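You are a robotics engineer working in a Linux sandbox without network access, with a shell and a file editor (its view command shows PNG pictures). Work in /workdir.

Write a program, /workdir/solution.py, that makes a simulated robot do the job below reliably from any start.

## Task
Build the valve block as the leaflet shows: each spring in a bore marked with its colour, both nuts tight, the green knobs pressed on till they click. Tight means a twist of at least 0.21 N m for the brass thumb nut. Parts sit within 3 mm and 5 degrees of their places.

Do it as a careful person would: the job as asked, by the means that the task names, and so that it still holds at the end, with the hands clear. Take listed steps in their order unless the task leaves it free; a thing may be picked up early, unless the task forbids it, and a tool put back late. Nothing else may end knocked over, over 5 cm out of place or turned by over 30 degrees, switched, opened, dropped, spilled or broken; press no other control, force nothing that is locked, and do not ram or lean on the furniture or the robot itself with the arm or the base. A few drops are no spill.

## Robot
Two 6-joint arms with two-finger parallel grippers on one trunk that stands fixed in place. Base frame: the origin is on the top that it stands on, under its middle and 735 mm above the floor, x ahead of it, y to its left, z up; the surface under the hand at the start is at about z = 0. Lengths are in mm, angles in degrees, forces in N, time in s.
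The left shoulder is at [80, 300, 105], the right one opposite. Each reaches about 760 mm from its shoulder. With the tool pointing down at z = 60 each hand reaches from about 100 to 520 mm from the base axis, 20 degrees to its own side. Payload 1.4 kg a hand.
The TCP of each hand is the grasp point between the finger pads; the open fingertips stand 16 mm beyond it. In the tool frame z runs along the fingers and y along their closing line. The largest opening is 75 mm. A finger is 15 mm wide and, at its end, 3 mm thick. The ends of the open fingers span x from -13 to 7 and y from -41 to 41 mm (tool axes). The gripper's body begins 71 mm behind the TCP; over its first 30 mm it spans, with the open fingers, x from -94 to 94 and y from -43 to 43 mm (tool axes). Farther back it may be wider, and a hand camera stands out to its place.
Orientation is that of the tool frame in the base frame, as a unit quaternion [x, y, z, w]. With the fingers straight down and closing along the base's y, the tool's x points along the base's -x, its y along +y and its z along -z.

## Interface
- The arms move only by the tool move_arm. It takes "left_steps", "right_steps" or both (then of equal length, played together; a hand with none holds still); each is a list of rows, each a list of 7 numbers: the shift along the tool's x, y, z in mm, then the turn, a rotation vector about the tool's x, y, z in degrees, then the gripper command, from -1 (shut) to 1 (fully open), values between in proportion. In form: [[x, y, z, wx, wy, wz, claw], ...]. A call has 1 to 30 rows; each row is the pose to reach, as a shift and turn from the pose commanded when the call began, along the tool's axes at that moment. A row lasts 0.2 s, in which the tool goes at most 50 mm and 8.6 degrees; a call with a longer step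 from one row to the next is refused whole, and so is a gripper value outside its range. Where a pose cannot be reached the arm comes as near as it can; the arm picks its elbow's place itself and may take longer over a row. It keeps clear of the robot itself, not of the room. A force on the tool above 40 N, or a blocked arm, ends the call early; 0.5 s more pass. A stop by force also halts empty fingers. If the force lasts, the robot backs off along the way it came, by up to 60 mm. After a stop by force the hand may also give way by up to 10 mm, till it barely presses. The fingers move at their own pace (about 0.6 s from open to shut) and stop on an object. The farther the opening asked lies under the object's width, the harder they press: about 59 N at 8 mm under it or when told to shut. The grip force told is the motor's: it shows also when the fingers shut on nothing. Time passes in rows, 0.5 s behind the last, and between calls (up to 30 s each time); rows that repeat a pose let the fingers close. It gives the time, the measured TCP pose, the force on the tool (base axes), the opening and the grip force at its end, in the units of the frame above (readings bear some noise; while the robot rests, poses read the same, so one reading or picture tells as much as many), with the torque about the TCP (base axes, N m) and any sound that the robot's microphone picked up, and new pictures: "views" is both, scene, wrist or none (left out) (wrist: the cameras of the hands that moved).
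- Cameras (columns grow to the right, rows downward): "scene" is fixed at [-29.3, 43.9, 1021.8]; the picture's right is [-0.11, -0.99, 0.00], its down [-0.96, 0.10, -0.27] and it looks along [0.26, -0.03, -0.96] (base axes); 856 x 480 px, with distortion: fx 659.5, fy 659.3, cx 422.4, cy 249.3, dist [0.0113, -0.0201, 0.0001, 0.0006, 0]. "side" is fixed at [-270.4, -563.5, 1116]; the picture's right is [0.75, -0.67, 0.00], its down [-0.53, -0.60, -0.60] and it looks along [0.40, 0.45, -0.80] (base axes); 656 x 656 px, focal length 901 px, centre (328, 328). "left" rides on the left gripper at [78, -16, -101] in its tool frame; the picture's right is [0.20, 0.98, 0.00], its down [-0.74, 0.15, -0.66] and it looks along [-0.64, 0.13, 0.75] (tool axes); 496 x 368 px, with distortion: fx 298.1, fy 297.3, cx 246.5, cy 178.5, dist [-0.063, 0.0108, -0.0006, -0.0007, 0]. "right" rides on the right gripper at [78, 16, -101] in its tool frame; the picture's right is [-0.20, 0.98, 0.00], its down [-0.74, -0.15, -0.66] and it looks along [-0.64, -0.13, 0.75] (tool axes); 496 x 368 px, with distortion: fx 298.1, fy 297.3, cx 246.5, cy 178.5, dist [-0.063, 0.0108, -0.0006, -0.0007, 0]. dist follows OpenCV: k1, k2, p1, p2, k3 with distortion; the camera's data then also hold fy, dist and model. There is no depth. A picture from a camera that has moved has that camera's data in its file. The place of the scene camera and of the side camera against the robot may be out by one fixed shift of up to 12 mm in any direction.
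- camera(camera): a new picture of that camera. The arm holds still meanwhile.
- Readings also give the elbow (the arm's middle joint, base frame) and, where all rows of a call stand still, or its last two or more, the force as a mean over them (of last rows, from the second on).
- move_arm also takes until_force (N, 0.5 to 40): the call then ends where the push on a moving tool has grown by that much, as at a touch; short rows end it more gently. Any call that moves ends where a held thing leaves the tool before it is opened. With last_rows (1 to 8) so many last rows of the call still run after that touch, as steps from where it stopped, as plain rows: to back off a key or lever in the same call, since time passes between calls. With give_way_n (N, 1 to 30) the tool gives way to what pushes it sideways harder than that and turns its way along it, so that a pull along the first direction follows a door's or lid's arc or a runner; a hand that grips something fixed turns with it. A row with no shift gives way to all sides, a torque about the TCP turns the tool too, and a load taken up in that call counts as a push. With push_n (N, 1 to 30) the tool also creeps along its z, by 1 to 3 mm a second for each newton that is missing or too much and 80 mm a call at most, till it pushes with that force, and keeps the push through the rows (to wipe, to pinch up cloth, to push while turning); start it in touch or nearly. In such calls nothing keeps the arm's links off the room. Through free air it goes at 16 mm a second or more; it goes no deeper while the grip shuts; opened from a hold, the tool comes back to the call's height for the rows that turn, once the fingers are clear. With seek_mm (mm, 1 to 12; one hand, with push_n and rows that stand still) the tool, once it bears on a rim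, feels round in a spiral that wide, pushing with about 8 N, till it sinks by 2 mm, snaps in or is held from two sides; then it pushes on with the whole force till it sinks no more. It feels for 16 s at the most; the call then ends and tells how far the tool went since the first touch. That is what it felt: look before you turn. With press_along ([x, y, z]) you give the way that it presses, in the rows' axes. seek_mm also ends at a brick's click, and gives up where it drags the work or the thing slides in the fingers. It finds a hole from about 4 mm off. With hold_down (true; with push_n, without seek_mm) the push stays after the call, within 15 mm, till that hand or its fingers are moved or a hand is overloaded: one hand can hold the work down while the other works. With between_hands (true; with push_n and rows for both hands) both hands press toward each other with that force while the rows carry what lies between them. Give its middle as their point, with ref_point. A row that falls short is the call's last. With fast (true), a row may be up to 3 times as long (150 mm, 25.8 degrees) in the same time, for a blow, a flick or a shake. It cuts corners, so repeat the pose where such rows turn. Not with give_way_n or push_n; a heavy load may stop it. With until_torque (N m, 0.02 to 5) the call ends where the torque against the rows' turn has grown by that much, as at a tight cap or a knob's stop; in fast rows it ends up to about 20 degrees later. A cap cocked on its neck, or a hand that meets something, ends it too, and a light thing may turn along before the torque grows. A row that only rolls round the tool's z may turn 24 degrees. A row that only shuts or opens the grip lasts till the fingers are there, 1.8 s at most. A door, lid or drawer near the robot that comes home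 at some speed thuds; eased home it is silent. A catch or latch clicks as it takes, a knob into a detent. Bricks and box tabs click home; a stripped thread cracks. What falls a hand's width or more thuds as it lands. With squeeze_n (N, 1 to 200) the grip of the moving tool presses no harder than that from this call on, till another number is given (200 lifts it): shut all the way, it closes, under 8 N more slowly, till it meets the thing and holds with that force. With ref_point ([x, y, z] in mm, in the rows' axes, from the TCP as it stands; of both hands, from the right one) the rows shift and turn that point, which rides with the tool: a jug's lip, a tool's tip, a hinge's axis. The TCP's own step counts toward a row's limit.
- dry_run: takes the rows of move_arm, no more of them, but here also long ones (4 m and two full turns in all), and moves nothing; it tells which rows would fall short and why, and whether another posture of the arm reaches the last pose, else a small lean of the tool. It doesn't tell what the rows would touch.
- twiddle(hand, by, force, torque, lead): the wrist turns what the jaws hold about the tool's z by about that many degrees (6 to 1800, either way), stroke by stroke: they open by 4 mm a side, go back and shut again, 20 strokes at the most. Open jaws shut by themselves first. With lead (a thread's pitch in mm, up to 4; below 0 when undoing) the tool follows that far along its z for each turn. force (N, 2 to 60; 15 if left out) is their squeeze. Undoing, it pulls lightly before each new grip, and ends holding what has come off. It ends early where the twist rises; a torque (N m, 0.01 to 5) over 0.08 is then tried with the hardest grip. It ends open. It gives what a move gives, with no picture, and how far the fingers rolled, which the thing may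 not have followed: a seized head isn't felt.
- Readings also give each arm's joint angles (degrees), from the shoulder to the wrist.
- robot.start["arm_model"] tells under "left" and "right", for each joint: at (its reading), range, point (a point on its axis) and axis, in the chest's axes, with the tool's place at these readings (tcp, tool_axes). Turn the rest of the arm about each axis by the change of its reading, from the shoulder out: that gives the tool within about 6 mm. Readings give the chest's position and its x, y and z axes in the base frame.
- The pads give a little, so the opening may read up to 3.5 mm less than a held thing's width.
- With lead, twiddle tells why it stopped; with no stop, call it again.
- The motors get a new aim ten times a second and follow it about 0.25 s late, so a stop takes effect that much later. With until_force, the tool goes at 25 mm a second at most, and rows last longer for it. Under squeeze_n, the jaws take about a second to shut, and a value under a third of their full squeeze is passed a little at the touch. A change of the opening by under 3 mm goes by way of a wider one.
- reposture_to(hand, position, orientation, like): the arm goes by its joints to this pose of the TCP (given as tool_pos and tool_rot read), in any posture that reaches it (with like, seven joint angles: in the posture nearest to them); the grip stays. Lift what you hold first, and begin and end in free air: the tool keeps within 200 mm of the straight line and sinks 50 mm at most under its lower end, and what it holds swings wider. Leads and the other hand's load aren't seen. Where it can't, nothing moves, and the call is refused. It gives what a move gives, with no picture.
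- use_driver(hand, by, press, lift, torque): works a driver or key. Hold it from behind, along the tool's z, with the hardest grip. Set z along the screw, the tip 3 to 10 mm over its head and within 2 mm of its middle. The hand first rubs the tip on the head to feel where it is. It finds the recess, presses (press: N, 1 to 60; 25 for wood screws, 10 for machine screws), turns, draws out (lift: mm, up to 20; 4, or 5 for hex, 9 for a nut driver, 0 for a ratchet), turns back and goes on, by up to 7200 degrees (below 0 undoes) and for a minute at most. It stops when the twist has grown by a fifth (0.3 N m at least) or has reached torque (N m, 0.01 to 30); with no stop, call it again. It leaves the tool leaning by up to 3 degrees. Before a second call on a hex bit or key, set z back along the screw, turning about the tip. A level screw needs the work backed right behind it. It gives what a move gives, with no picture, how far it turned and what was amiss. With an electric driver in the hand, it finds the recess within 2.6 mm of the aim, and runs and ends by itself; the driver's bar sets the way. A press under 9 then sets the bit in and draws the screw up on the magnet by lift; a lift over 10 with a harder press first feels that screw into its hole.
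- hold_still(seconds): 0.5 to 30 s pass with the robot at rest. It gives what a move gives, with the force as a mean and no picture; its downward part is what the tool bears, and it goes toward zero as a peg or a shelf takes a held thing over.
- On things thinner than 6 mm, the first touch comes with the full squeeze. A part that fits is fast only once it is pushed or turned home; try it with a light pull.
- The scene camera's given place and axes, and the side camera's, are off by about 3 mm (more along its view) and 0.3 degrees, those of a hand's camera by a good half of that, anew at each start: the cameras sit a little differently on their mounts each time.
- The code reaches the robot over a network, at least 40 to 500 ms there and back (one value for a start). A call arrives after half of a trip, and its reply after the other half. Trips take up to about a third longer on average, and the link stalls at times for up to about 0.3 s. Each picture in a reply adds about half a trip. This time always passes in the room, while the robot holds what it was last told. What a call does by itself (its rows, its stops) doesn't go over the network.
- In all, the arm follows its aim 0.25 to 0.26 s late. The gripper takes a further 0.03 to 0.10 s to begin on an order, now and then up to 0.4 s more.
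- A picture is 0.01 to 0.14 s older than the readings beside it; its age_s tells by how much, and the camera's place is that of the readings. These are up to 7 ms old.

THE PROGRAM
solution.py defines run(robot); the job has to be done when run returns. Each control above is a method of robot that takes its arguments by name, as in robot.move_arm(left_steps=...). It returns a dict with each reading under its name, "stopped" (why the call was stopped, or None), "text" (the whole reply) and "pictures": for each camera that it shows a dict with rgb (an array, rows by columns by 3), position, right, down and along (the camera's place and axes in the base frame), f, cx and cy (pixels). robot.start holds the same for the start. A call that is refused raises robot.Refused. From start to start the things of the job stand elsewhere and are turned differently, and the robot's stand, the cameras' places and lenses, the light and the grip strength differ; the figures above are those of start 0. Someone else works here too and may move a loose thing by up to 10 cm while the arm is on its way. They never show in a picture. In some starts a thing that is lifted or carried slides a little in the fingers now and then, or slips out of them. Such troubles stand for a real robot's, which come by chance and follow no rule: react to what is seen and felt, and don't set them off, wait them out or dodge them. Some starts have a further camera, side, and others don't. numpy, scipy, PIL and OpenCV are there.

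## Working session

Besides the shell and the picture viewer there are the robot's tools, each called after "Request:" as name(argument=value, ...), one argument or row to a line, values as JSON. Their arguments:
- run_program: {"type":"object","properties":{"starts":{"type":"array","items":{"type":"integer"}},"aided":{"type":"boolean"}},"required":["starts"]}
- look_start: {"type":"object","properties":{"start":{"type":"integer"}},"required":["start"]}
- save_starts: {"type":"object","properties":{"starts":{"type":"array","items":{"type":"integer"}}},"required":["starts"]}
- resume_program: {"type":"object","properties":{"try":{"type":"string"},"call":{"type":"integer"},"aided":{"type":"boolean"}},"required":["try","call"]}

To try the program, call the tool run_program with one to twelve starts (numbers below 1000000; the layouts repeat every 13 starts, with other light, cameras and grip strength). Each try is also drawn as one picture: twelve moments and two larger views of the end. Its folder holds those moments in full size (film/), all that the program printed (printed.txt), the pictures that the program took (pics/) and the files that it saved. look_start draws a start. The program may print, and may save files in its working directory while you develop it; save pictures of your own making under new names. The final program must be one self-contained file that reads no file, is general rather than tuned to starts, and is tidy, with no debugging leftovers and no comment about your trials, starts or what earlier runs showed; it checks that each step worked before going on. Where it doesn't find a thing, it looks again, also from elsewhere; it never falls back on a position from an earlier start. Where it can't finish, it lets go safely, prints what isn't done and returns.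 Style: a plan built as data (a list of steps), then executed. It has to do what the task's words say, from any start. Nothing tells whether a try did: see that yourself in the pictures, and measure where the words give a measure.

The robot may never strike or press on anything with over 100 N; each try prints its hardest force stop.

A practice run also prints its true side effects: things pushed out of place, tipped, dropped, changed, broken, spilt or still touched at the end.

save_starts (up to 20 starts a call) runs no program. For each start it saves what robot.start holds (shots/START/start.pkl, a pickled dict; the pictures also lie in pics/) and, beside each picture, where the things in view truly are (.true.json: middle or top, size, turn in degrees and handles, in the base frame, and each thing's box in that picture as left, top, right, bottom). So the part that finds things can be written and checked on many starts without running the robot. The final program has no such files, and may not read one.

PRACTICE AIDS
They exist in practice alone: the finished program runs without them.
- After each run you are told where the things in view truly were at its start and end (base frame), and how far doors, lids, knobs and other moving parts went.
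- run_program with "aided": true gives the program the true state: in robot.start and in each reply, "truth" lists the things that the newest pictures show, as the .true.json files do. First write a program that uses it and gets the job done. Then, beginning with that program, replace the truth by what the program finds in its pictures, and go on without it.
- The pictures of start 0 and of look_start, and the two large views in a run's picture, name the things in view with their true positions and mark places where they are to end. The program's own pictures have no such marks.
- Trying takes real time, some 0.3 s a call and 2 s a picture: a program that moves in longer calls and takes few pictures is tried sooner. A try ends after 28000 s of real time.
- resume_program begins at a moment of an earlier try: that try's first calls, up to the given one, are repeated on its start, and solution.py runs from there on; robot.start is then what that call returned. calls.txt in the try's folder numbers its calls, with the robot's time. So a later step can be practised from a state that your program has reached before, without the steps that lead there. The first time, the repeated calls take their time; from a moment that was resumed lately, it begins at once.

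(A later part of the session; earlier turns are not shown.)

```bash
cd /workdir && cat src/k_plan.py src/l_handle.py
```

```text
# ---------------------------------------------------------------- choosing how to hold a part

PINCH = np.array([-0.5, 0.0, 12.0])
TIP_CORNERS = np.array([(6.0, 0.0, 16.0), (-7.0, 0.0, 16.0)])
PITCHES = np.radians([0, 8, -8, 16, 25, -16, -25, 35, 45])
YAWS = np.radians(np.arange(-180, 180, 10))
NUT_GAPE, NUT_HOLD = 37.0, 16.0

Pick = collections.namedtuple("Pick", "merit arm grip pose gape")
NO_PICK = Pick(0.0, None, None, None, None)


def grip_of(tips, pitch, along=0.0, roll=0.0):
    """An upright part's pose in the tool frame, with the fingertips so far above its foot and the camera looking
    along its x."""
    R = rot_y(-pitch) @ DOWN
    height = tips + ((PINCH - TIP_CORNERS) @ R[2]).max() - 12 * abs(math.sin(roll))
    R = rot_x(roll) @ R
    return inv(frame(R, (along, 0, height) - R @ PINCH))


def roll_of(grip):
    return math.asin(grip[1, 2])


def grips_for(part, rolls=(0.0,)):
    """Ways to hold a part, each with how well it is liked; the best liked first."""
    kind = part.kind
    tips = max(kind.tips, 0.7 - part.pose[2, 3])
    spots = {"cover": [(along, up) for along in (0, 15, -15) for up in (0, 3)],
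             "gasket": [(along, 0) for along in (0, 15, -15, 35, -35, 55, -55)]}.get(kind.name, [(0, 0)])
    grips = [((1 - 0.6 * abs(pitch)) * (1 - abs(along) / 120 - up / 10) * (1 - abs(roll)), grip_of(tips + up, pitch, along, roll))
             for pitch in PITCHES for along, up in spots for roll in rolls]
    return sorted(grips, key=lambda grip: -grip[0])


def turns_of(kind, pose):
    """The poses that look the same."""
    return [pose @ frame(rot_z(a)) for a in (YAWS if kind.steps else (0.0, math.pi))]


def rise_over(kind):
    """How far above its grip the hand waits and looks."""
    return max(kind.height - kind.tips + 14.0, 24.0)


class Planner:
    """Weighs arms, grips and turns against the joints' limits and the room on the bench."""

    def __init__(self, bench):
        self.bench = bench

    def stances(self, arm, part, grip, poses, rises, width):
        """How good it is to hold a part at each of these poses, coming straight down: 0 where it can't be done."""
        obstacles = near_solids(self.bench.obstacles(arm, [part], alone=True), poses[0][:3, 3], 500)
        balls, merits = hand_balls(arm.hand, width), np.zeros(len(poses))
        for k, pose in enumerate(poses):
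            postures = [arm.solve(shift(z=rise) @ pose @ inv(grip), 0.04) for rise in rises]
            if all(q is not None for q in postures):
                room = min(self.bench.room(arm, q, balls, obstacles) for q in postures)
                ease = min(joint_margin(q - arm.offset) for q in postures)
                plain = 1 - 0.04 * abs(postures[0][5]) - 0.06 * abs(postures[0][4])
                merits[k] = (room > 1.5) * min(room / 9, 1.0) * min(0.5 + ease / 0.3, 1.0) * plain
        return merits

    def best_pick(self, arm, part, grip):
        poses, rise, best = turns_of(part.kind, part.pose), rise_over(part.kind), NO_PICK
        for spare, liking in ((18.0, 1.0), (9.0, 0.5)):
            if best.merit < 0.5 * liking:
                gape = min(part.kind.width + spare, FULL_OPENING)
                merits = liking * self.stances(arm, part, grip, poses, (0, rise / 2, rise), gape)
                if merits.max() > best.merit:
                    best = Pick(merits.max(), arm, grip, poses[merits.argmax()], gape)
        return best

    def best_seat(self, arm, part, grip, x):
        """The merit of fitting a part so held at x, and its best turn there, in the body's frame."""
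        kind, seats = part.kind, turns_of(part.kind, shift(x))
        merits = self.stances(arm, part, grip, [self.bench.body.pose @ seat for seat in seats],
                              np.linspace(kind.release + 6, kind.mouth + 14, 3), kind.width + 8)
        if kind.steps:
            merits *= 0.5 + 0.5 * np.abs(np.sin(YAWS))
        return merits.max(), seats[merits.argmax()]

    def direct(self, part, x):
        """The best way to pick a part up for fitting it at x without changing the grip."""
        best = NO_PICK
        for (liking, grip), arm in itertools.product(grips_for(part), self.bench.usable_arms()):
            if liking > best.merit:
                pick = self.best_pick(arm, part, grip)
                if pick.merit * liking > best.merit:
                    merit = pick.merit * liking * self.best_seat(arm, part, grip, x)[0]
                    best = pick._replace(merit=merit) if merit > best.merit else best
        return best

    def free_place(self, arm, part, grip, x=None):
        """Where a part so held can be set down on bare wood; with x, so that it can be fitted there afterwards."""
        tilt = frame(rot_x(-roll_of(grip)))
        tilt[2, 3] = -apply(tilt, part.balls()[:, :3])[:, 2].min()
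        for place in self.bench.free_places(part):
            poses = [pose @ tilt for pose in turns_of(part.kind, place)]
            merits = self.stances(arm, part, grip, poses, (4, 20, 35), part.kind.width + 12)
            if merits.max() > 0.4 and (x is None or self.direct(Part(part.kind, place), x).merit > 0.25):
                return poses[merits.argmax()]
        return None

    def relay(self, part, x):
        """How to pick a part up, and where to set it down, so that it can be fitted at x afterwards."""
        roll = 0.0 if part.kind.steps else math.asin(part.pose[2, 1])
        rolls = (0.0,) if abs(roll) < 0.08 else (0.0, roll / 2, -roll / 2, roll, -roll)
        picks = [(liking, self.best_pick(arm, part, grip)) for liking, grip in grips_for(part, rolls) for arm in self.bench.usable_arms()]
        for _, pick in sorted((p for p in picks if p[1].merit > 0), key=lambda p: -p[0] * p[1].merit)[:4]:
            place = self.free_place(pick.arm, part, pick.grip, x)
            if place is not None:
                return pick, place
        return None

    def slide(self, part):
        """The shift that takes a part from a cramped place farthest into the open without its meeting anything."""
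        arm, skin = self.bench.usable_arms()[0], apply(part.pose, part.balls()[:, :3])
        obstacles = self.bench.obstacles(arm, [part], alone=True)
        skin[:, 2] = np.maximum(skin[:, 2], 3.0)

        def room(way):
            return float(np.minimum(distances(skin + way, obstacles), self.bench.from_strangers(skin + way)).min())

        ways = [far * way for far in (30, 50) for way in ring(24)
                if all(room(step * way) > min(room(0.0), 5) - 1 for step in range(5, far + 10, 5))]
        return max(ways, key=lambda way: min(room(way) + 10, from_feet(part.middle + way) - 85), default=None)

    def touch(self, part, way):
        """The arm and the tool's pose with the most room to rest shut fingertips on a part and to take it that way."""
        best, top = (-3.0, None, None), part.middle * (1, 1, 0) + apply(part.pose, part.balls()[:, :3])[:, 2].max() * UP
        for arm in self.bench.usable_arms():
            obstacles, balls = near_solids(self.bench.obstacles(arm, [part], alone=True), top, 500), hand_balls(arm.hand, 0.0)
            for pitch, roll, yaw in itertools.product(np.radians([0, -16, 16, -32, 32]), np.radians([0, 22, -22]), YAWS):
                R = tool_down(top, yaw, pitch)[:3, :3] @ rot_x(roll)
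                corner = np.average(TIP_CORNERS, 0, np.exp(-TIP_CORNERS @ R[2]))
                tool = frame(R, top - R @ corner)
                postures = [arm.solve(shift(*by) @ tool, 0.04) for by in (-2 * UP, way, way / 5 + 14 * UP)]
                if all(q is not None for q in postures):
                    room = min(self.bench.room(arm, q, balls, obstacles) for q in postures)
                    merit = min(room, 14) - 3 * (abs(pitch) + abs(roll))
                    best = (merit, arm, tool) if merit > best[0] else best
        return best[1:]

    def swing(self, nut):
        """The arm and grip that turn a nut farthest in one stroke, and the headings of that stroke, clockwise."""
        best, axis = (0.0, None, None, None), self.bench.body.pose @ shift(nut.seat[0, 3], 0, NUT_HOLD)
        for pitch, arm in itertools.product(PITCHES[:5], self.bench.usable_arms()):
            grip = grip_of(nut.kind.tips, pitch)
            free = self.stances(arm, nut, grip, turns_of(nut.kind, axis), (-1, 22), NUT_GAPE) > 0
            runs, count = ndimage.label(np.tile(free, 2))
            for run in (np.flatnonzero(runs == k + 1) for k in range(count)):
                if len(run) > 4 and len(run) * (1 - 1.5 * abs(pitch)) > best[0]:
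                    ends = YAWS[0] + (YAWS[1] - YAWS[0]) * run[[-1, 0]] + (-0.04, 0.04)
                    best = (len(run) * (1 - 1.5 * abs(pitch)), arm, grip, np.linspace(*ends, int(1.4 * len(run))))
        if not best[0]:
            raise Trouble("no hand can turn the nut")
        return best[1:]
# ---------------------------------------------------------------- picking, fitting and checking

PECKS = [(0, 0, 0), (0, 0, 0), (1.2, 0, 0), (-1.2, 0, 0), (0, 1.0, 0.006), (0, -1.0, -0.006), (0, 0, 0.01), (0, 0, -0.01),
         (2.3, 0, 0), (-2.3, 0, 0), (1.2, 1.2, -0.006), (-1.2, -1.2, 0.006), (1.2, -1.2, 0), (-1.2, 1.2, 0), (3.4, 0, 0), (-3.4, 0, 0)]
SLIDES = [(0, 0, 0), (0, 4, 0), (0, 8, 0), (4, 2, 0), (-4, 2, 0), (0, 2, 0.12), (0, 2, -0.12)]
CLICK_PUSHES = (2.0, 4.0, 6.0, 9.0, 13.0, 18.0)
DRAG_PUSH = 3.5
TIGHT, NUT_DOWN = 0.42, 14.0


class Handler:
    """Does the handwork, each move checked by the hand's camera and by how far the soft arm got."""

    def __init__(self, scout):
        self.scout, self.bench, self.planner = scout, scout.bench, Planner(scout.bench)

    # ------------------------------------------------------------ seeing

    def sight(self, part, views, within=12.0):
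        """The pose of a part that stands close to where it was, or None."""
        kind, at = part.kind, part.pose[:2, 3]
        if kind.steps:
            hits = search(views, Grid(at - within - 28, at + within + 28, 1.0), part.pose[2, 3] + kind.height, kind.look, kind.radius)
            starts = [part.pose] + [frame(part.pose[:3, :3], (x, y, part.pose[2, 3])) for _, x, y in hits if norm((x, y) - at) < within]
            spread = (5, 5, 0.6, 0.005, 0.005, 0.001)
        else:
            starts = [part.pose @ shift(x, y) for x in (0, -5, 5) for y in (0, -5, 5)]
            spread = (6, 6, 1, 0.01, 0.01, 0.05)
        fit = max((fit_outline(views, kind.outline, start, spread, (7, 4, 2.5, 2)) for start in starts), key=lambda f: f.count)
        print("  sight", kind.name, round(fit.share, 2), fit.count, gap(part.pose, fit.pose)[:3], np.degrees(gap(part.pose, fit.pose)[3:]))  #dev
        return fit.pose if fit.share > 0.45 and fit.count >= 18 else None

    def locate(self, part, within=12.0):
        """Finds a part's pose from close by."""
        pose = self.sight(part, self.scout.close_looks(part.middle), within)
        if pose is None:
            self.scout.rule_out(part)
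            raise Trouble("the %s is not where it was" % part.kind.name)
        part.pose = pose

    def check_grip(self, arm, view, loose=1.0):
        """Corrects where the held part lies in the fingers, also if it has slid or swung in them."""
        kind, tool = arm.held.kind, arm.pose
        view = view.masked(gripper_mask(view, arm.mount, arm.width, 0, 0.0 if kind.steps else -45.0))
        R = np.kron(np.eye(2), tool[:3, :3])

        def fit(grip, spread):
            return fit_outline(view, kind.whole, tool @ grip, R * np.square(spread) @ R.T, (6, 4, 2.5, 2))

        best = fit(arm.grip, np.multiply((1.0, 0.25, 0.6, 0.003, 0.008, 0.002), loose))
        slid = max((fit(shift(x, 0, z) @ frame(rot_y(swing)) @ arm.grip, (3, 0.3 * loose, 3, 0.003 * loose, 0.06, 0.002 * loose))
                    for x, z, swing in SLIDES), key=lambda f: f.count)
        d, e = gap(arm.grip, inv(tool) @ best.pose), gap(arm.grip, inv(tool) @ slid.pose)  #dev
        print("  grip", round(best.share, 2), best.count, d[:3], np.degrees(d[3:]), "w", arm.width, "| slid", round(slid.share, 2), slid.count, e[:3], round(np.degrees(e[4]), 1))  #dev
        if slid.count > 1.25 * best.count + 4:
            best = slid
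        if best.share > 0.4:
            arm.grip = inv(tool) @ best.pose

    def body_in(self, views, skip=None):
        """The body's pose as these pictures have it."""
        body = self.bench.body
        fit = fit_outline(views, lambda eye: self.bench.assembly(eye, skip), body.pose, (1.2, 1.2, 0.8, 0.004, 0.004, 0.005), (5, 3.5, 2.5, 2))
        d = gap(body.pose, fit.pose)  #dev
        print("  body", round(fit.share, 2), fit.count, d[:3], np.degrees(d[3:]))  #dev
        return fit.pose if fit.count > 30 and fit.share > 0.45 else body.pose

    def height_of(self, part, views):
        """How far above its seat a part shows, or None if it doesn't show there."""
        kind, seat = part.kind, self.body_in(views, part) @ part.seat
        fit = max((fit_outline(views, kind.crown, seat @ shift(z=z), (0.4, 0.4, 3, 0.004, 0.004, 0.003), (4, 2.5, 2))
                   for z in np.arange(0, kind.mouth - kind.home + 1, 3)), key=lambda f: f.count - 0.1 * abs(f.pose[2, 3] - seat[2, 3]))
        print("  height", kind.name, round(fit.share, 2), fit.count, (inv(seat) @ fit.pose)[:3, 3])  #dev
        return (inv(seat) @ fit.pose)[2, 3] if fit.share > 0.4 and fit.count >= 12 else None

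    def sticks_out(self, spring, view):
        """Whether a spring's colour shows in the mouth of its liner."""
        mouth = self.body_in(view) @ shift(spring.seat[0, 3], 0, LINER_TOP + 2)
        uv = view.project(apply(mouth, np.vstack([ring(8) * r for r in (1.5, 3.0, 4.5)])))
        share = float((sample(view.channel(spring.kind.name.split()[0] + "ness"), uv) > 0.15).mean())
        print("  sticks out", share)  #dev
        return share > 0.4

    def foot(self, arm, seat):
        """Where the held part's foot is from a seat."""
        return (inv(seat) @ arm.pose @ arm.grip)[:3, 3]

    # ------------------------------------------------------------ picking and setting down

    def pick_up(self, part, pick):
        arm, grip, kind = pick.arm, pick.grip, part.kind
        rise = shift(z=rise_over(kind))

        def hover():
            arm.opening = pick.gape
            return self.scout.go(arm, arm.solve(rise @ part.pose @ inv(grip)), look=True)

        print("  pick", kind.name, arm.hand, "merit %.2f score %.2f" % (pick.merit, part.score), part.pose[:3, 3], "tilt %.0f yaw %.0f gape %.0f" % (np.degrees(tilt_of(grip)), np.degrees(yaw_of(pick.pose)), pick.gape), "call", arm.robot.n)  #dev
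        part.pose = pick.pose
        pose = self.sight(part, [hover()])
        if pose is None:
            self.locate(part)
            hover()
        part.pose = pose = part.pose if pose is None else pose
        moved = norm((pose - pick.pose)[:2, 3])
        if moved > 4 and not self.planner.stances(arm, part, grip, [pose], (1.5, rise[2, 3]), pick.gape)[0]:
            raise Trouble("there is no room to grip the %s" % kind.name)
        tool = pose @ inv(grip)
        arm.reach(rise @ tool, tool)
        arm.centre(tool, PINCH, within=1.0)
        arm.grasp(kind.squeeze)
        print("  width", arm.width, arm.reply[arm.hand + "_grasp_force"], gap(arm.pose, tool)[:3])  #dev
        if abs(arm.width - kind.width + 1) > 3.5:
            arm.open(pick.gape)
            raise Trouble("the fingers missed the %s" % kind.name)
        actual = inv(arm.pose) @ pose
        arm.held, arm.grip = part, frame(rot_y(gap(grip, actual)[4]) @ grip[:3, :3], actual[:3, 3] * (1, 0, 1))
        self.check_grip(arm, arm.rise(25, look=True), 1 + 20 * abs(roll_of(grip)))

    def let_go(self, arm, wider=8.0):
        arm.held.pose = arm.pose @ arm.grip
        arm.held = arm.grip = None
        arm.opening = min(arm.width + wider, FULL_OPENING)
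        arm.follow([arm.q], rest=True)

    def set_down(self, arm, place):
        part = arm.held
        self.check_grip(arm, self.scout.go(arm, arm.solve(shift(z=20) @ place @ inv(arm.grip)), look=True))
        arm.reach(shift(z=6) @ place @ inv(arm.grip))
        arm.follow(arm.line(shift(z=-2) @ place @ inv(arm.grip), 2.5))
        self.let_go(arm, 12.0)
        part.pose = frame(rot_z(yaw_of(part.pose)), part.pose[:3, 3] * (1, 1, 0))
        arm.rise(rise_over(part.kind))

    def drag(self, part):
        """Slides a part that no grip can get at into the open, under a light push of the shut fingertips."""
        self.locate(part)
        way = self.planner.slide(part)
        arm, tool = (None, None) if way is None else self.planner.touch(part, way)
        if arm is None:
            raise Trouble("no hand can get at the %s" % part.kind.name)
        note("drag %s %s by %s %s tool z %s call %d" % (part.kind.name, part.pose[:3, 3], way, arm.hand, tool[:3, 2], arm.robot.n))  #dev
        over, arm.opening = shift(*way / 5 + 14 * UP), 0.0
        view = self.scout.go(arm, arm.solve(over @ tool), look=True)
        pose = self.sight(part, [view])
        tool = tool if pose is None else shift(*(pose - part.pose)[:2, 3]) @ tool
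        arm.reach(shift(z=4) @ tool, step=4.0)
        arm.follow(arm.line(tool, 2.0), push=DRAG_PUSH)
        print("  touch", gap(tool, arm.pose)[:3], arm.reply[arm.hand + "_ft_force"])  #dev
        arm.follow(arm.line(shift(*way) @ tool, 3.0), push=DRAG_PUSH)
        print("  dragged", gap(tool, arm.pose)[:3], arm.reply[arm.hand + "_ft_force"])  #dev
        part.pose = shift(*gap(tool, arm.pose)[:2]) @ (part.pose if pose is None else pose)
        arm.rise(25)
        self.locate(part, 60.0)

    # ------------------------------------------------------------ fitting

    def fit_in(self, arm, x):
        """Brings the held part over its seat, feels it in, lets go, and gives the picture from above."""
        part, kind = arm.held, arm.held.kind
        merit, seat = self.planner.best_seat(arm, part, arm.grip, x)
        if not merit:
            raise Trouble("the %s cannot be fitted as it is held" % kind.name)
        aside = shift(y=0.0 if kind.steps else self.side_step(arm, seat))
        over = self.bench.body.pose @ seat @ aside @ shift(z=kind.mouth + 14) @ inv(arm.grip)
        view = self.scout.go(arm, arm.solve(over), look=True)
        self.check_grip(arm, view)
        seen = self.body_in(view) @ seat
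        if not kind.steps:
            arm.reach(seen @ shift(z=kind.mouth + 12) @ inv(arm.grip), step=12.0)
        for k, (dx, dy, turn) in enumerate(PECKS):
            peck = frame(rot_z(0.0 if kind.steps else turn), (dx, dy, kind.mouth - 0.5))
            view = arm.reach(self.above(arm, seen @ peck)[0], step=5.0, look=k % 4 < 2)
            if view:
                self.check_grip(arm, view, 0.6)
                seen = self.body_in(view) @ seat if kind.steps else seen
            if self.peck(arm, seen, peck):
                self.let_go(arm)
                part.seat = shift(x, 0, kind.home)
                part.pose = self.bench.body.pose @ part.seat
                return arm.rise(30, look=True)
            height = self.foot(arm, seen)[2]
            if k == 0 and kind.steps and abs(height - kind.mouth) < 4:
                ray = arm.grip[:3, 3] - arm.mount[:3, 3]
                arm.grip = shift(*ray * 0.7 * (kind.mouth - 0.4 - height) / (arm.pose[2, :3] @ ray)) @ arm.grip
            arm.rise(max(kind.mouth + 3 - height, 2))
        raise Trouble("the %s would not go in" % kind.name)

    def peck(self, arm, seat, aim):
        """Lowers the held part at aim; tells whether it went all the way to where it is let go."""
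        kind = arm.held.kind
        start, dip = self.above(arm, seat @ aim)
        arm.centre(start, arm.grip[:3, 3], 0.0 if kind.steps else 100.0)
        path = [arm.q + share * dip for share in (0.5, 1.0, 1.3)]
        print("  over miss", gap(arm.pose @ arm.grip, start @ arm.grip)[:3], round(np.degrees(gap(arm.pose, start)[5]), 2))  #dev
        for depth in kind.depths:
            aim = frame(aim[:3, :3], (*aim[:2, 3], depth))
            way = arm.line(seat @ aim @ inv(arm.grip), 2.5 if path else 4.0, arm.pose_at(path[-1]) if path else None)
            arm.follow(way and path + way)
            foot = self.foot(arm, seat)
            print("  peck", aim[:3, 3], foot, arm.reply[arm.hand + "_ft_force"])  #dev
            if foot[2] > depth + 4:
                return False
            path, aim[:2, 3] = [], foot[:2]
        return kind.name != "knob" or self.click(arm, seat @ aim)

    def click(self, arm, seat):
        """Presses the held knob down, harder and harder, till it is heard to snap on."""
        for push in CLICK_PUSHES:
            if "snap" in arm.heard or "click" in arm.heard:
                break
            arm.follow([arm.solve(seat @ shift(z=self.foot(arm, seat)[2] - 0.5) @ inv(arm.grip), 0.0)] * 3, push=push)
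            print("  push", push, self.foot(arm, seat), arm.reply[arm.hand + "_ft_force"], arm.heard)  #dev
        arm.follow([arm.q] * 2, push=2.0)
        return "snap" in arm.heard or "click" in arm.heard

    def above(self, arm, pose):
        """A pose of the tool from which the shoulder alone lowers the held part to pose, and that turn."""
        q = arm.solve(pose @ inv(arm.grip), 0.0)
        if q is None:
            raise Trouble("the %s arm cannot reach its goal" % arm.hand)
        dip = np.eye(6)[1] * -3.5 / jacobian(arm.hand, q)[2, 1]
        return arm.pose_at(q - dip), dip

    def side_step(self, arm, seat):
        """How far to one side a plate is held so that the camera sees the body past it."""
        pose = self.bench.body.pose @ seat
        obstacles, balls = self.bench.obstacles(arm, alone=True), arm.balls()
        for step in np.array([55, -55, 45, -45, 70, -70]) * np.sign(apply(inv(arm.grip), arm.mount[:3, 3])[1]):
            q = arm.solve(pose @ shift(0, step, arm.held.kind.mouth + 14) @ inv(arm.grip))
            if q is not None and self.bench.room(arm, q, balls, obstacles) > 8:
                return float(step)
        return 0.0

    def press(self, part, height):
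        """Pushes a part that stands so far proud of its seat down with the fingertips; gives the picture from above."""
        kind = part.kind
        width = kind.width - 8 if kind.width > 15 else 0.0
        poses, choices = turns_of(kind, part.pose), []
        for pitch, arm in itertools.product(PITCHES[:3], self.bench.usable_arms()):
            grip = grip_of(kind.height, pitch)
            merits = self.planner.stances(arm, part, grip, poses, (height + 3, height + 30), width)
            choices.append((merits.max() * (1 - 3 * abs(pitch)), arm, poses[merits.argmax()] @ inv(grip)))
        merit, arm, tool = max(choices, key=lambda choice: choice[0])
        if not merit:
            raise Trouble("no hand can press the %s down" % kind.name)
        arm.opening = width
        self.scout.go(arm, arm.solve(shift(z=height + 20) @ tool))
        arm.follow(arm.line(shift(z=max(height - 4, 0)) @ tool, 3.0))
        arm.follow(arm.line(shift(z=max(height - 12, 0)) @ tool, 3.0), push=3.0)
        return arm.rise(40, look=True)

    # ------------------------------------------------------------ screwing

    def tighten(self, nut):
        """Runs a nut down its stud, stroke by stroke, till it bears the twist asked for; gives the picture from above."""
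        arm, grip, yaws = self.planner.swing(nut)
        axis = self.bench.body.pose @ shift(nut.seat[0, 3], 0, NUT_HOLD)

        def held(yaw, rise=0.0):
            return axis @ frame(rot_z(yaw), (0, 0, rise)) @ inv(grip)

        def turn(headings, **options):
            path = [arm.solve(held(yaw), 0.0) for yaw in headings]
            arm.follow(None if any(q is None for q in path) else path, **options)

        def bears():
            for k in range(1, 14):
                turn([yaws[0] - 0.026 * k])
                strain, reckoned = arm.twist()
                print("   twist", k, round(strain, 2), reckoned, arm.heard) if strain > 0.2 else None  #dev
                if min(strain, reckoned) > TIGHT or strain > 1.5 * TIGHT:
                    return True
                if k > 1 and strain < 0.2:
                    return False
            return False

        print("  swing", arm.hand, round(np.degrees(tilt_of(grip))), np.degrees(yaws[[0, -1]]), "call", arm.robot.n)  #dev
        arm.opening = NUT_GAPE
        view = self.scout.go(arm, arm.solve(held(yaws[0], 22)), look=True)
        axis = self.body_in(view) @ shift(nut.seat[0, 3], 0, NUT_HOLD)
        arm.reach(held(yaws[0], 22), held(yaws[0]))
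        for stroke in range(6 + int(10 * 2 * math.pi / (yaws[0] - yaws[-1]))):
            arm.grasp(200.0)
            gripped = abs(arm.width - nut.kind.width + 1) < 3.5
            tight = gripped and bears()
            turned = 1
            while gripped and not tight and turned < len(yaws) and (turned == 1 or arm.twist()[0] < 0.22):
                turn(yaws[turned:turned + 8], push=2.0, squeeze_n=25.0)
                turned += 8
            arm.follow([arm.q], rest=True)
            arm.open(NUT_GAPE)
            if not gripped:
                raise Trouble("the fingers missed the nut")
            if tight:
                print("  tight after turns %.1f" % (stroke * (yaws[0] - yaws[-1]) / 6.283))  #dev
                nut.seat = shift(nut.seat[0, 3], 0, NUT_DOWN)
                nut.pose = self.bench.body.pose @ nut.seat
                return arm.rise(30, look=True)
            turn(yaws[:turned][::-1], rest=True)
        raise Trouble("the nut does not get tight")
```

```bash
cd /workdir && cat src/m_job.py; cat dv.py ed.py t2.py t6.py t10.py t11.py
```

```text
# ---------------------------------------------------------------- the job

Step = collections.namedtuple("Step", "action kind x")
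ATTEMPTS = 6


def make_plan(colours):
    """The leaflet's order; x is the place along the body."""
    return ([Step("put in", "liner", x) for x in BORES]
            + [Step("put in", colour + " spring", x) for x, colour in zip(BORES, colours)]
            + [Step("put in", "spool", x) for x in BORES]
            + [Step("lay on", "gasket", 0.0), Step("lay on", "cover", 0.0)]
            + [Step("screw on", "nut", x) for x in STUDS]
            + [Step("press on", "knob", x) for x in BORES])


class Job:
    """Carries the plan out, and tries a step again, after a new look at the bench, where it didn't work."""

    def __init__(self, robot):
        self.robot = robot
        self.bench = Bench({hand: Arm(robot, hand) for hand in HANDS})
        self.scout = Scout(self.bench)
        self.handler = Handler(self.scout)
        self.planner = self.handler.planner
        self.actions = {"put in": self.assemble, "lay on": self.assemble, "press on": self.assemble, "screw on": self.screw_on}
        self.to_do = []

    def execute(self, plan):
        self.to_do = list(plan)
        while self.to_do:
            self.attempt(self.to_do[0])
            self.to_do.pop(0)
            save_state(self)  #dev

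    def attempt(self, step):
        look_again = False
        for attempt in range(ATTEMPTS):
            try:
                if attempt:
                    self.free_hands(step.x)
                if look_again:
                    self.scout.survey_again(7.0 * (attempt % 3))
                    report(self)  #dev
                print(step, "call", self.robot.n, "t", self.bench.arms["left"].reply["time"], self.bench.arms["right"].reply["time"])  #dev
                return self.actions[step.action](KINDS[step.kind], step.x)
            except (Trouble, self.robot.Refused) as trouble:
                print("%s the %s: %s" % (step.action, step.kind, trouble))
                look_again = not isinstance(trouble, Blocked)
                note("TROUBLE call %d %s %s: %s" % (self.robot.n, step.kind, step.x, trouble))  #dev
        raise Trouble("could not %s the %s" % (step.action, step.kind))

    def assemble(self, kind, x):
        view = None
        if not self.bench.fitted(kind.name, x):
            view = self.handler.fit_in(self.fetch(kind, x), x)
        self.confirm(self.bench.fitted(kind.name, x)[0], view)

    def screw_on(self, kind, x):
        self.assemble(kind, x)
        nut = self.bench.fitted(kind.name, x)[0]
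        if self.measure(nut, self.handler.tighten(nut)) > 2.5:
            raise Trouble("the nut binds before it is down")

    def fetch(self, kind, x):
        """Picks up the handiest part of a kind; gives the arm that holds it."""
        needed = sum(step.kind == kind.name for step in self.to_do)
        parts = sorted(self.bench.loose(kind.name), key=lambda part: -part.score)[:needed]
        if not parts:
            raise Trouble("no %s is to be seen" % kind.name)
        if not kind.steps:
            self.uncover(parts[0])
        picks = [(self.planner.direct(part, x), part) for part in parts]
        pick, part = max(picks, key=lambda p: (p[0].merit + 0.05) * p[1].score ** 2)
        if pick.merit < 0.05:
            self.move_aside(part, x)
            pick = self.planner.direct(part, x)
            if not pick.merit:
                raise Trouble("no hand can bring the %s to its place" % kind.name)
        self.handler.pick_up(part, pick)
        pick.arm.heard = ""
        return pick.arm

    def uncover(self, plate):
        """Looks closely at a plate, and takes the other plate off it if that lies on top."""
        self.scout.examine(plate)
        for other in self.bench.loose("cover"):
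            if other is not plate and distances(apply(other.pose, other.balls()[:, :3]), plate.solids()).min() < 15:
                self.scout.examine(other)
                if other.lies_on(plate):
                    self.move_aside(other, 0.0)
                    self.scout.examine(plate)

    def move_aside(self, part, x):
        relay = self.planner.relay(part, x)
        if relay is None:
            return self.handler.drag(part)
        pick, place = relay
        note("relay %s %s -> %s" % (part.kind.name, part.pose[:3, 3], place[:3, 3]))  #dev
        self.handler.pick_up(part, pick)
        self.handler.set_down(pick.arm, place)
        if not part.kind.steps:
            self.scout.examine(part)

    def measure(self, part, view):
        """How far a fitted part stands proud of its seat, by that picture or else by new ones."""
        if part.kind.name.endswith("spring"):
            view = view or self.scout.close_looks(self.bench.body.pose[:3, 3])[0]
            return 38.0 if self.handler.sticks_out(part, view) else 0.0
        height = view and self.handler.height_of(part, [view])
        if height is None or height > 2.5:
            height = self.handler.height_of(part, self.scout.close_looks(apply(part.pose, (0, 0, part.kind.height))))
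        if height is None:
            part.seat = None
            raise Trouble("the %s is not in its place" % part.kind.name)
        return height

    def confirm(self, part, view):
        height = self.measure(part, view)
        if height > 2.5 and part.kind.name != "nut":
            note("press %s %.1f" % (part.kind.name, height))  #dev
            if self.measure(part, self.handler.press(part, height)) > 2.5:
                raise Trouble("the %s does not go all the way down" % part.kind.name)

    def free_hands(self, x=None):
        """Sets down what a hand still holds."""
        for arm in self.bench.arms.values():
            if arm.held:
                place = self.planner.free_place(arm, arm.held, arm.grip, x)
                place = self.planner.free_place(arm, arm.held, arm.grip) if place is None else place
                if place is None:
                    raise Trouble("there is no place to set the %s down" % arm.held.kind.name)
                self.handler.set_down(arm, place)
            elif arm.opening < arm.width - 3:
                arm.open(arm.width + 8)

    def stand_clear(self):
        for act in [self.free_hands] + [functools.partial(self.scout.park, arm) for arm in self.bench.arms.values()]:
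            try:
                act()
            except (Trouble, self.robot.Refused) as trouble:
                print("While standing clear:", trouble)


def run(robot):
    robot = Logged(robot)  #dev
    job = Job(robot)
    try:
        job.scout.survey()
        report(job)  #dev
        job.to_do = make_plan(job.bench.body.colours); save_state(job)  #dev
        job.execute(make_plan(job.bench.body.colours))
        print("The valve block is built.")
    except (Trouble, robot.Refused) as trouble:
        left = ", ".join("%s the %s" % (step.action, step.kind) for step in job.to_do) or "the whole job"
        print("Stopped: %s. Not done: %s." % (trouble, left))
    job.stand_clear()
    summary(job)  #dev
from lib import *
import pickle,glob,os
from scipy.optimize import least_squares
np.set_printoptions(precision=2,suppress=True,linewidth=170)
def load(d,most=10**6):
    if isinstance(d,int): d=glob.glob(f'runs/{d:03d}_*')[0]
    out=[]
    with open(d+'/log.pkl','rb') as f:
        while len(out)<most:
            try: out.append(pickle.load(f))
            except Exception: break
    return out
class Fake:
    def __init__(s,start): s.start=start
def views_of(L):
    arms={h:Arm(Fake(L[0][2]),h) for h in HANDS}; V=[]
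    for n,(name,kw,r) in enumerate(L):
        if 'left_tool_pos' in r:
            for a in arms.values(): a.take_readings(r)
        for h in HANDS:
            if n and h in r.get('pictures',{}):
                v=arms[h].view(r['pictures'][h]); v.n=n; v.width=arms[h].width; V.append(v)
    return arms,V
def sheet(ims,name='v/a.png',cols=4,scale=1):
    ims=[np.clip(i,0,255).astype(np.uint8) for i in ims]; ims=[cv2.cvtColor(i,cv2.COLOR_GRAY2RGB) if i.ndim==2 else i for i in ims]
    ims+=[ims[0]*0]*(-len(ims)%cols)
    W=np.vstack([np.hstack(ims[i:i+cols]) for i in range(0,len(ims),cols)])
    if scale!=1: W=cv2.resize(W,None,fx=scale,fy=scale,interpolation=cv2.INTER_AREA if scale<1 else cv2.INTER_CUBIC)
    cv2.imwrite(name,W[...,::-1])
def label(im,t,at=(4,14),c=(255,255,0)):
    im=np.ascontiguousarray(np.clip(im,0,255).astype(np.uint8)); cv2.putText(im,str(t),at,0,.5,c,1); return im
def draw_outline(image, view, outline, F, colour=(255, 255, 0), zoom=1):
    shape = outline(apply(inv(F),view.pose[:3,3])) if callable(outline) else outline
    for part in shape.parts:
        for u in view.project(apply(F, part[0])):
            if np.abs(u).max() < 3000:
                cv2.circle(image, tuple(int(a) for a in (u + 0.5) * zoom), 1 if zoom > 1 else 0, colour, -1)
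def ortho(V,x0,x1,y0,y1,z=0,res=1.0,how='median'):
    xs=np.arange(x1,x0,-res); ys=np.arange(y1,y0,-res); P=np.stack(list(np.meshgrid(xs,ys,indexing='ij'))+[np.full((len(xs),len(ys)),z)],-1)
    best=np.full(P.shape[:2],-1.); out=np.zeros(P.shape[:2]+(3,),np.float32)
    for v in V:
        uv=v.project(P); ok=v.sees(uv); sc=unit(v.pose[:3,3]-P)[...,2]*ok-(~ok)*5
        m=sc>best; out[m]=sample(v.rgb,uv[m]); best[m]=sc[m]
    return out
def replay(d,nsurvey=None):
    """calibrated scout from a log"""
    L=load(d); arms,V=views_of(L); b=Bench(arms); sc=Scout(b)
    tags=pickle.load(open(d+'/tags.pkl','rb')) if os.path.exists(d+'/tags.pkl') else []
    sc.views=[v for v in V if (not tags or v.n<tags[0][0])][:nsurvey]
    for v in sc.views: sc.note_body(v)
    sc.adjust(); sc.adjust()
    for v in V:
        replace_view(v); v.free=gripper_mask(v,v.arm.mount,v.width)
    return L,sc,V,tags
def crop(v,p,half=50,zoom=3,im=None):
    u=v.project(np.asarray(p,float)); M=np.array([[zoom,0,(half-u[0])*zoom],[0,zoom,(half-u[1])*zoom]])
    return cv2.warpAffine(v.rgb if im is None else im,M,(int(2*half*zoom),)*2,flags=cv2.INTER_CUBIC)
def closeups():
    D=pickle.load(open('close.pkl','rb'))
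    for s,k,P,v in D: v.rgb=v.rgb.astype(np.float32); v.free=v.free.astype(np.float32)
    return D
def residuals(v,o,F,reach=3):
    out=[]
    for part in o.parts:
        at,uv,n,w=match_edges(v,Outline([part]),inv(v.pose)@F,reach); m=w>.5
        if m.sum()<2: out.append(np.nan); continue
        P=apply(F,at[m]); out.append(np.median(((uv[m]-v.project(P))*n[m]).sum(1)*np.linalg.norm(P-v.pose[:3,3],axis=1)/298))
    return out
def track(d,first=0,last=999):
    """per call: commanded minus read joints (deg)"""
    L=load(d); cmd={h:read_pose(L[0][2],h) for h in HANDS}; arms={h:Arm(Fake(L[0][2]),h) for h in HANDS}; prev={h:arms[h].read for h in HANDS}
    for n,(name,kw,r) in enumerate(L):
        if name=='reposture_to': cmd[kw['hand']]=frame(Rotation.from_quat(kw['orientation']).as_matrix(),kw['position'])
        if name!='move_arm': continue
        for h in HANDS:
            if h+'_steps' in kw:
                s=np.array(kw[h+'_steps'][-1]); cmd[h]=cmd[h]@frame(rot(np.radians(s[3:6])),s[:3]); arms[h].take_readings(r)
                q=inverse(h,cmd[h])
                if first<=n<=last: print(n,h[0],len(kw[h+'_steps']),'t%.1f'%r['time'],'moved',np.degrees(arms[h].read-prev[h]),'lag',np.degrees(q-arms[h].read),'w',r[h+'_width'],r['stopped'] or '')
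                prev[h]=arms[h].read
def chart_image(b,zoom=3,x0=-130,x1=640,y0=-720,y1=720):
    H=b.height; im=np.zeros(H.shape+(3,),np.uint8); im[:]=(90,90,90); im[b.bare]=(200,180,140); im[H==20]=(150,80,40)
    m=(H>0)&(H!=20); im[m]=np.c_[np.clip(H[m]*2,0,255),0*H[m],np.full(m.sum(),120)]
    im=np.ascontiguousarray(cv2.resize(im,None,fx=zoom,fy=zoom,interpolation=cv2.INTER_NEAREST))
    px=lambda p:(int((p[1]-b.grid.low[1])/5*zoom+zoom/2),int((p[0]-b.grid.low[0])/5*zoom+zoom/2))
    C={'liner':(255,255,255),'red spring':(255,0,0),'blue spring':(0,0,255),'spool':(255,200,0),'nut':(255,255,0),'knob':(0,200,0),'gasket':(255,100,0),'cover':(0,255,255)}
    for p in b.parts+[b.body]:
        k=getattr(p,'kind',None)
        if k and k.steps: cv2.circle(im,px(p.pose[:3,3]),int(k.radius/5*zoom),C[k.name],-1)
        else: cv2.polylines(im,[np.array([px(apply(p.pose,(x,y,0))) for x,y in((116,25),(116,-25),(-116,-25),(-116,25))])],True,C[k.name] if k else (0,0,0),2)
    a,c=px((x0,y0)),px((x1,y1)); return im[a[1]:c[1],a[0]:c[0]][::-1,::-1]
import json
def truth(s): return json.load(open(glob.glob(f'shots/{s%13}/pics/*scene*.true.json')[0]))['things']
def surveyed(d,nv=34):
    L=load(d); arms,V=views_of(L); b=Bench(arms); sc=Scout(b); sc.views=V[:nv]
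    for v in sc.views: sc.note_body(v)
    sc.adjust(); return L,sc,V
def sub(f,a,b,n=1):
    import glob
    f=glob.glob('src/%s*.py'%f)[0] if len(f)==1 else f
    s=open(f).read(); assert a in s,(f,a); open(f,'w').write(s.replace(a,b,n))
def cut(f,a,b,new):
    import glob
    f=glob.glob('src/%s*.py'%f)[0] if len(f)==1 else f
    s=open(f).read(); i=s.index(a); j=s.index(b,i) if b else len(s); open(f,'w').write(s[:i]+new+s[j:])
import sys,pickle,numpy as np
from lib import *
import dv
def rd(d):
    out=[];f=open('runs/%s/log.pkl'%d,'rb')
    while True:
        try:
            n,kw,r=pickle.load(f); r.pop('pictures',None); out.append((n,kw,r))
        except EOFError: break
    return out
if __name__=='__main__':
    L=rd(sys.argv[1])
    for k in map(int,sys.argv[2:]):
        n,kw,r=L[k]; print('---',k,n,{a:(len(b) if 'steps' in a else b) for a,b in kw.items()}); print(r['text'][:900])
        for h in HANDS:
            if h+'_steps' in kw or kw.get('hand')==h: print(h,'before',np.degrees(read_joints(h,L[k-1][2][h+'_joint angles'])),'after',np.degrees(read_joints(h,r[h+'_joint angles'])))
from dv import *
import sys
def surveyed_views(d,n=70):
    L=load('runs/'+d,n); st=pickle.load(open('runs/%s/states.pkl'%d,'rb'))[0]
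    arms,V=views_of(L[:st['n']+1])
    for h,a in arms.items():
        for k in ('offset','stand','mount'): setattr(a,k,st['arms'][h][k])
    for v in V: replace_view(v)
    return V
if __name__=='__main__':
    ims=[]
    for d,p in (('022_start40',(70,-416,8)),('022_start48',(128,-250,8)),('022_start50',(142,-302,8)),('022_start51',(125,370,8))):
        V=surveyed_views(d); p=np.array(p,float)
        V=sorted([v for v in V if v.sees(v.project(p))],key=lambda v:norm(v.pose[:3,3]-p))
        ims+=[label(crop(v,p,75,2),d) for v in (V*3)[:3]]
    sheet(ims,cols=3)
from t6 import *
V=surveyed_views('022_start44'); arm={v.arm.hand:v.arm for v in V}; proto={h:[v for v in V if v.arm.hand==h][0] for h in HANDS}
g=Grid((-130,-100),(620,900),10.)
def cover(h,q):
    a=arm[h]; v=copy.copy(proto[h]); v.pose=forward(h,q)@a.mount; P=g.points(15.).reshape(-1,3); e=v.pose[:3,3]
    ok=(np.abs(P[:,:2]-e[:2])<1.43*e[2]).all(1)
    for d in ring(6)*12: ok&=v.sees(v.project(P+d))
    S=[rod((60,300,0),(60,300,140),45),own_solids(h,q)[1]]+MAST; idx=np.flatnonzero(ok)
    for t in np.linspace(0.03,.75,14): ok[idx]&=distances(P[idx]+(e-P[idx])*t,S)>3
    return ok.reshape(g.shape)
def show(C):
    im=np.zeros(g.shape+(3,),np.uint8); pal=np.array([(255,0,0),(255,140,0),(255,255,0),(0,200,0),(0,130,0)],np.uint8); im=pal[np.minimum(C,4)]
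    im[(distances(g.points(3.).reshape(-1,3),MAST+ARM_PLATES)<8).reshape(g.shape)]=0
    im=cv2.resize(np.ascontiguousarray(im[::-1,::-1]),None,fx=6,fy=6,interpolation=cv2.INTER_NEAREST); return im
def Q(turn,rest,h='left'):
    s=SIDE[h]; return np.radians(np.array([turn,*rest])*(s,1,1,1,s,s))
if __name__=='__main__':
    C=sum(cover('left',Q(*p)).astype(int) for p in ROUND); ims=[show(C)]
    inner=(np.linalg.norm(g.points(0.)-(60,300,0),axis=2)<480)&(g.points(0.)[...,0]>-60)&(g.points(0.)[...,1]>0)&(distances(g.points(3.).reshape(-1,3),MAST+ARM_PLATES)>8).reshape(g.shape)
    cands=[(t,(a,b,c,d,e)) for t in range(-80,121,20) for a,b,c in ((-34,26,82),(-20,10,84),(-8,2,84)) for d,e in ((-36,105),(36,-105),(-10,105),(10,-105),(-20,115),(20,-115),(0,0),(15,105),(-15,-105),(0,60),(0,-60))]
    cov=[cover('left',Q(*p)) for p in cands]
    for k in range(4):
        gain=[((c&inner)*np.array([4,2,1,0])[np.minimum(C,3)]).sum() for c in cov]; i=int(np.argmax(gain)); print(cands[i],gain[i]); C=C+cov[i]; print([(int(((C==n)&inner).sum())) for n in range(3)])
    ims.append(show(C)); sheet(ims,cols=2)
from t6 import *
def later_views(d,a,b):
    L=load('runs/'+d,b+1); st=pickle.load(open('runs/%s/states.pkl'%d,'rb'))[0]
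    arms,V=views_of(L[:1]+L[a:b+1])
    for h,x in arms.items():
        for k in ('offset','stand','mount'): setattr(x,k,st['arms'][h][k])
    for v in V: replace_view(v); v.n+=a-1
    return V,L
if __name__=='__main__':
    V,L=later_views('022_start49',142,190); ims=[]
    for t in L[165][2]['truth'][:3]: print(t)
    for p in ((155,275,12),(424,601,12)):
        p=np.array(p,float); W=sorted([v for v in V if v.sees(v.project(p)) and v.arm.hand=='left'],key=lambda v:norm(v.pose[:3,3]-p))
        ims+=[label(crop(v,p,50,2.5),v.n) for v in (W*5)[:5]]
    sheet(ims,cols=5)
```

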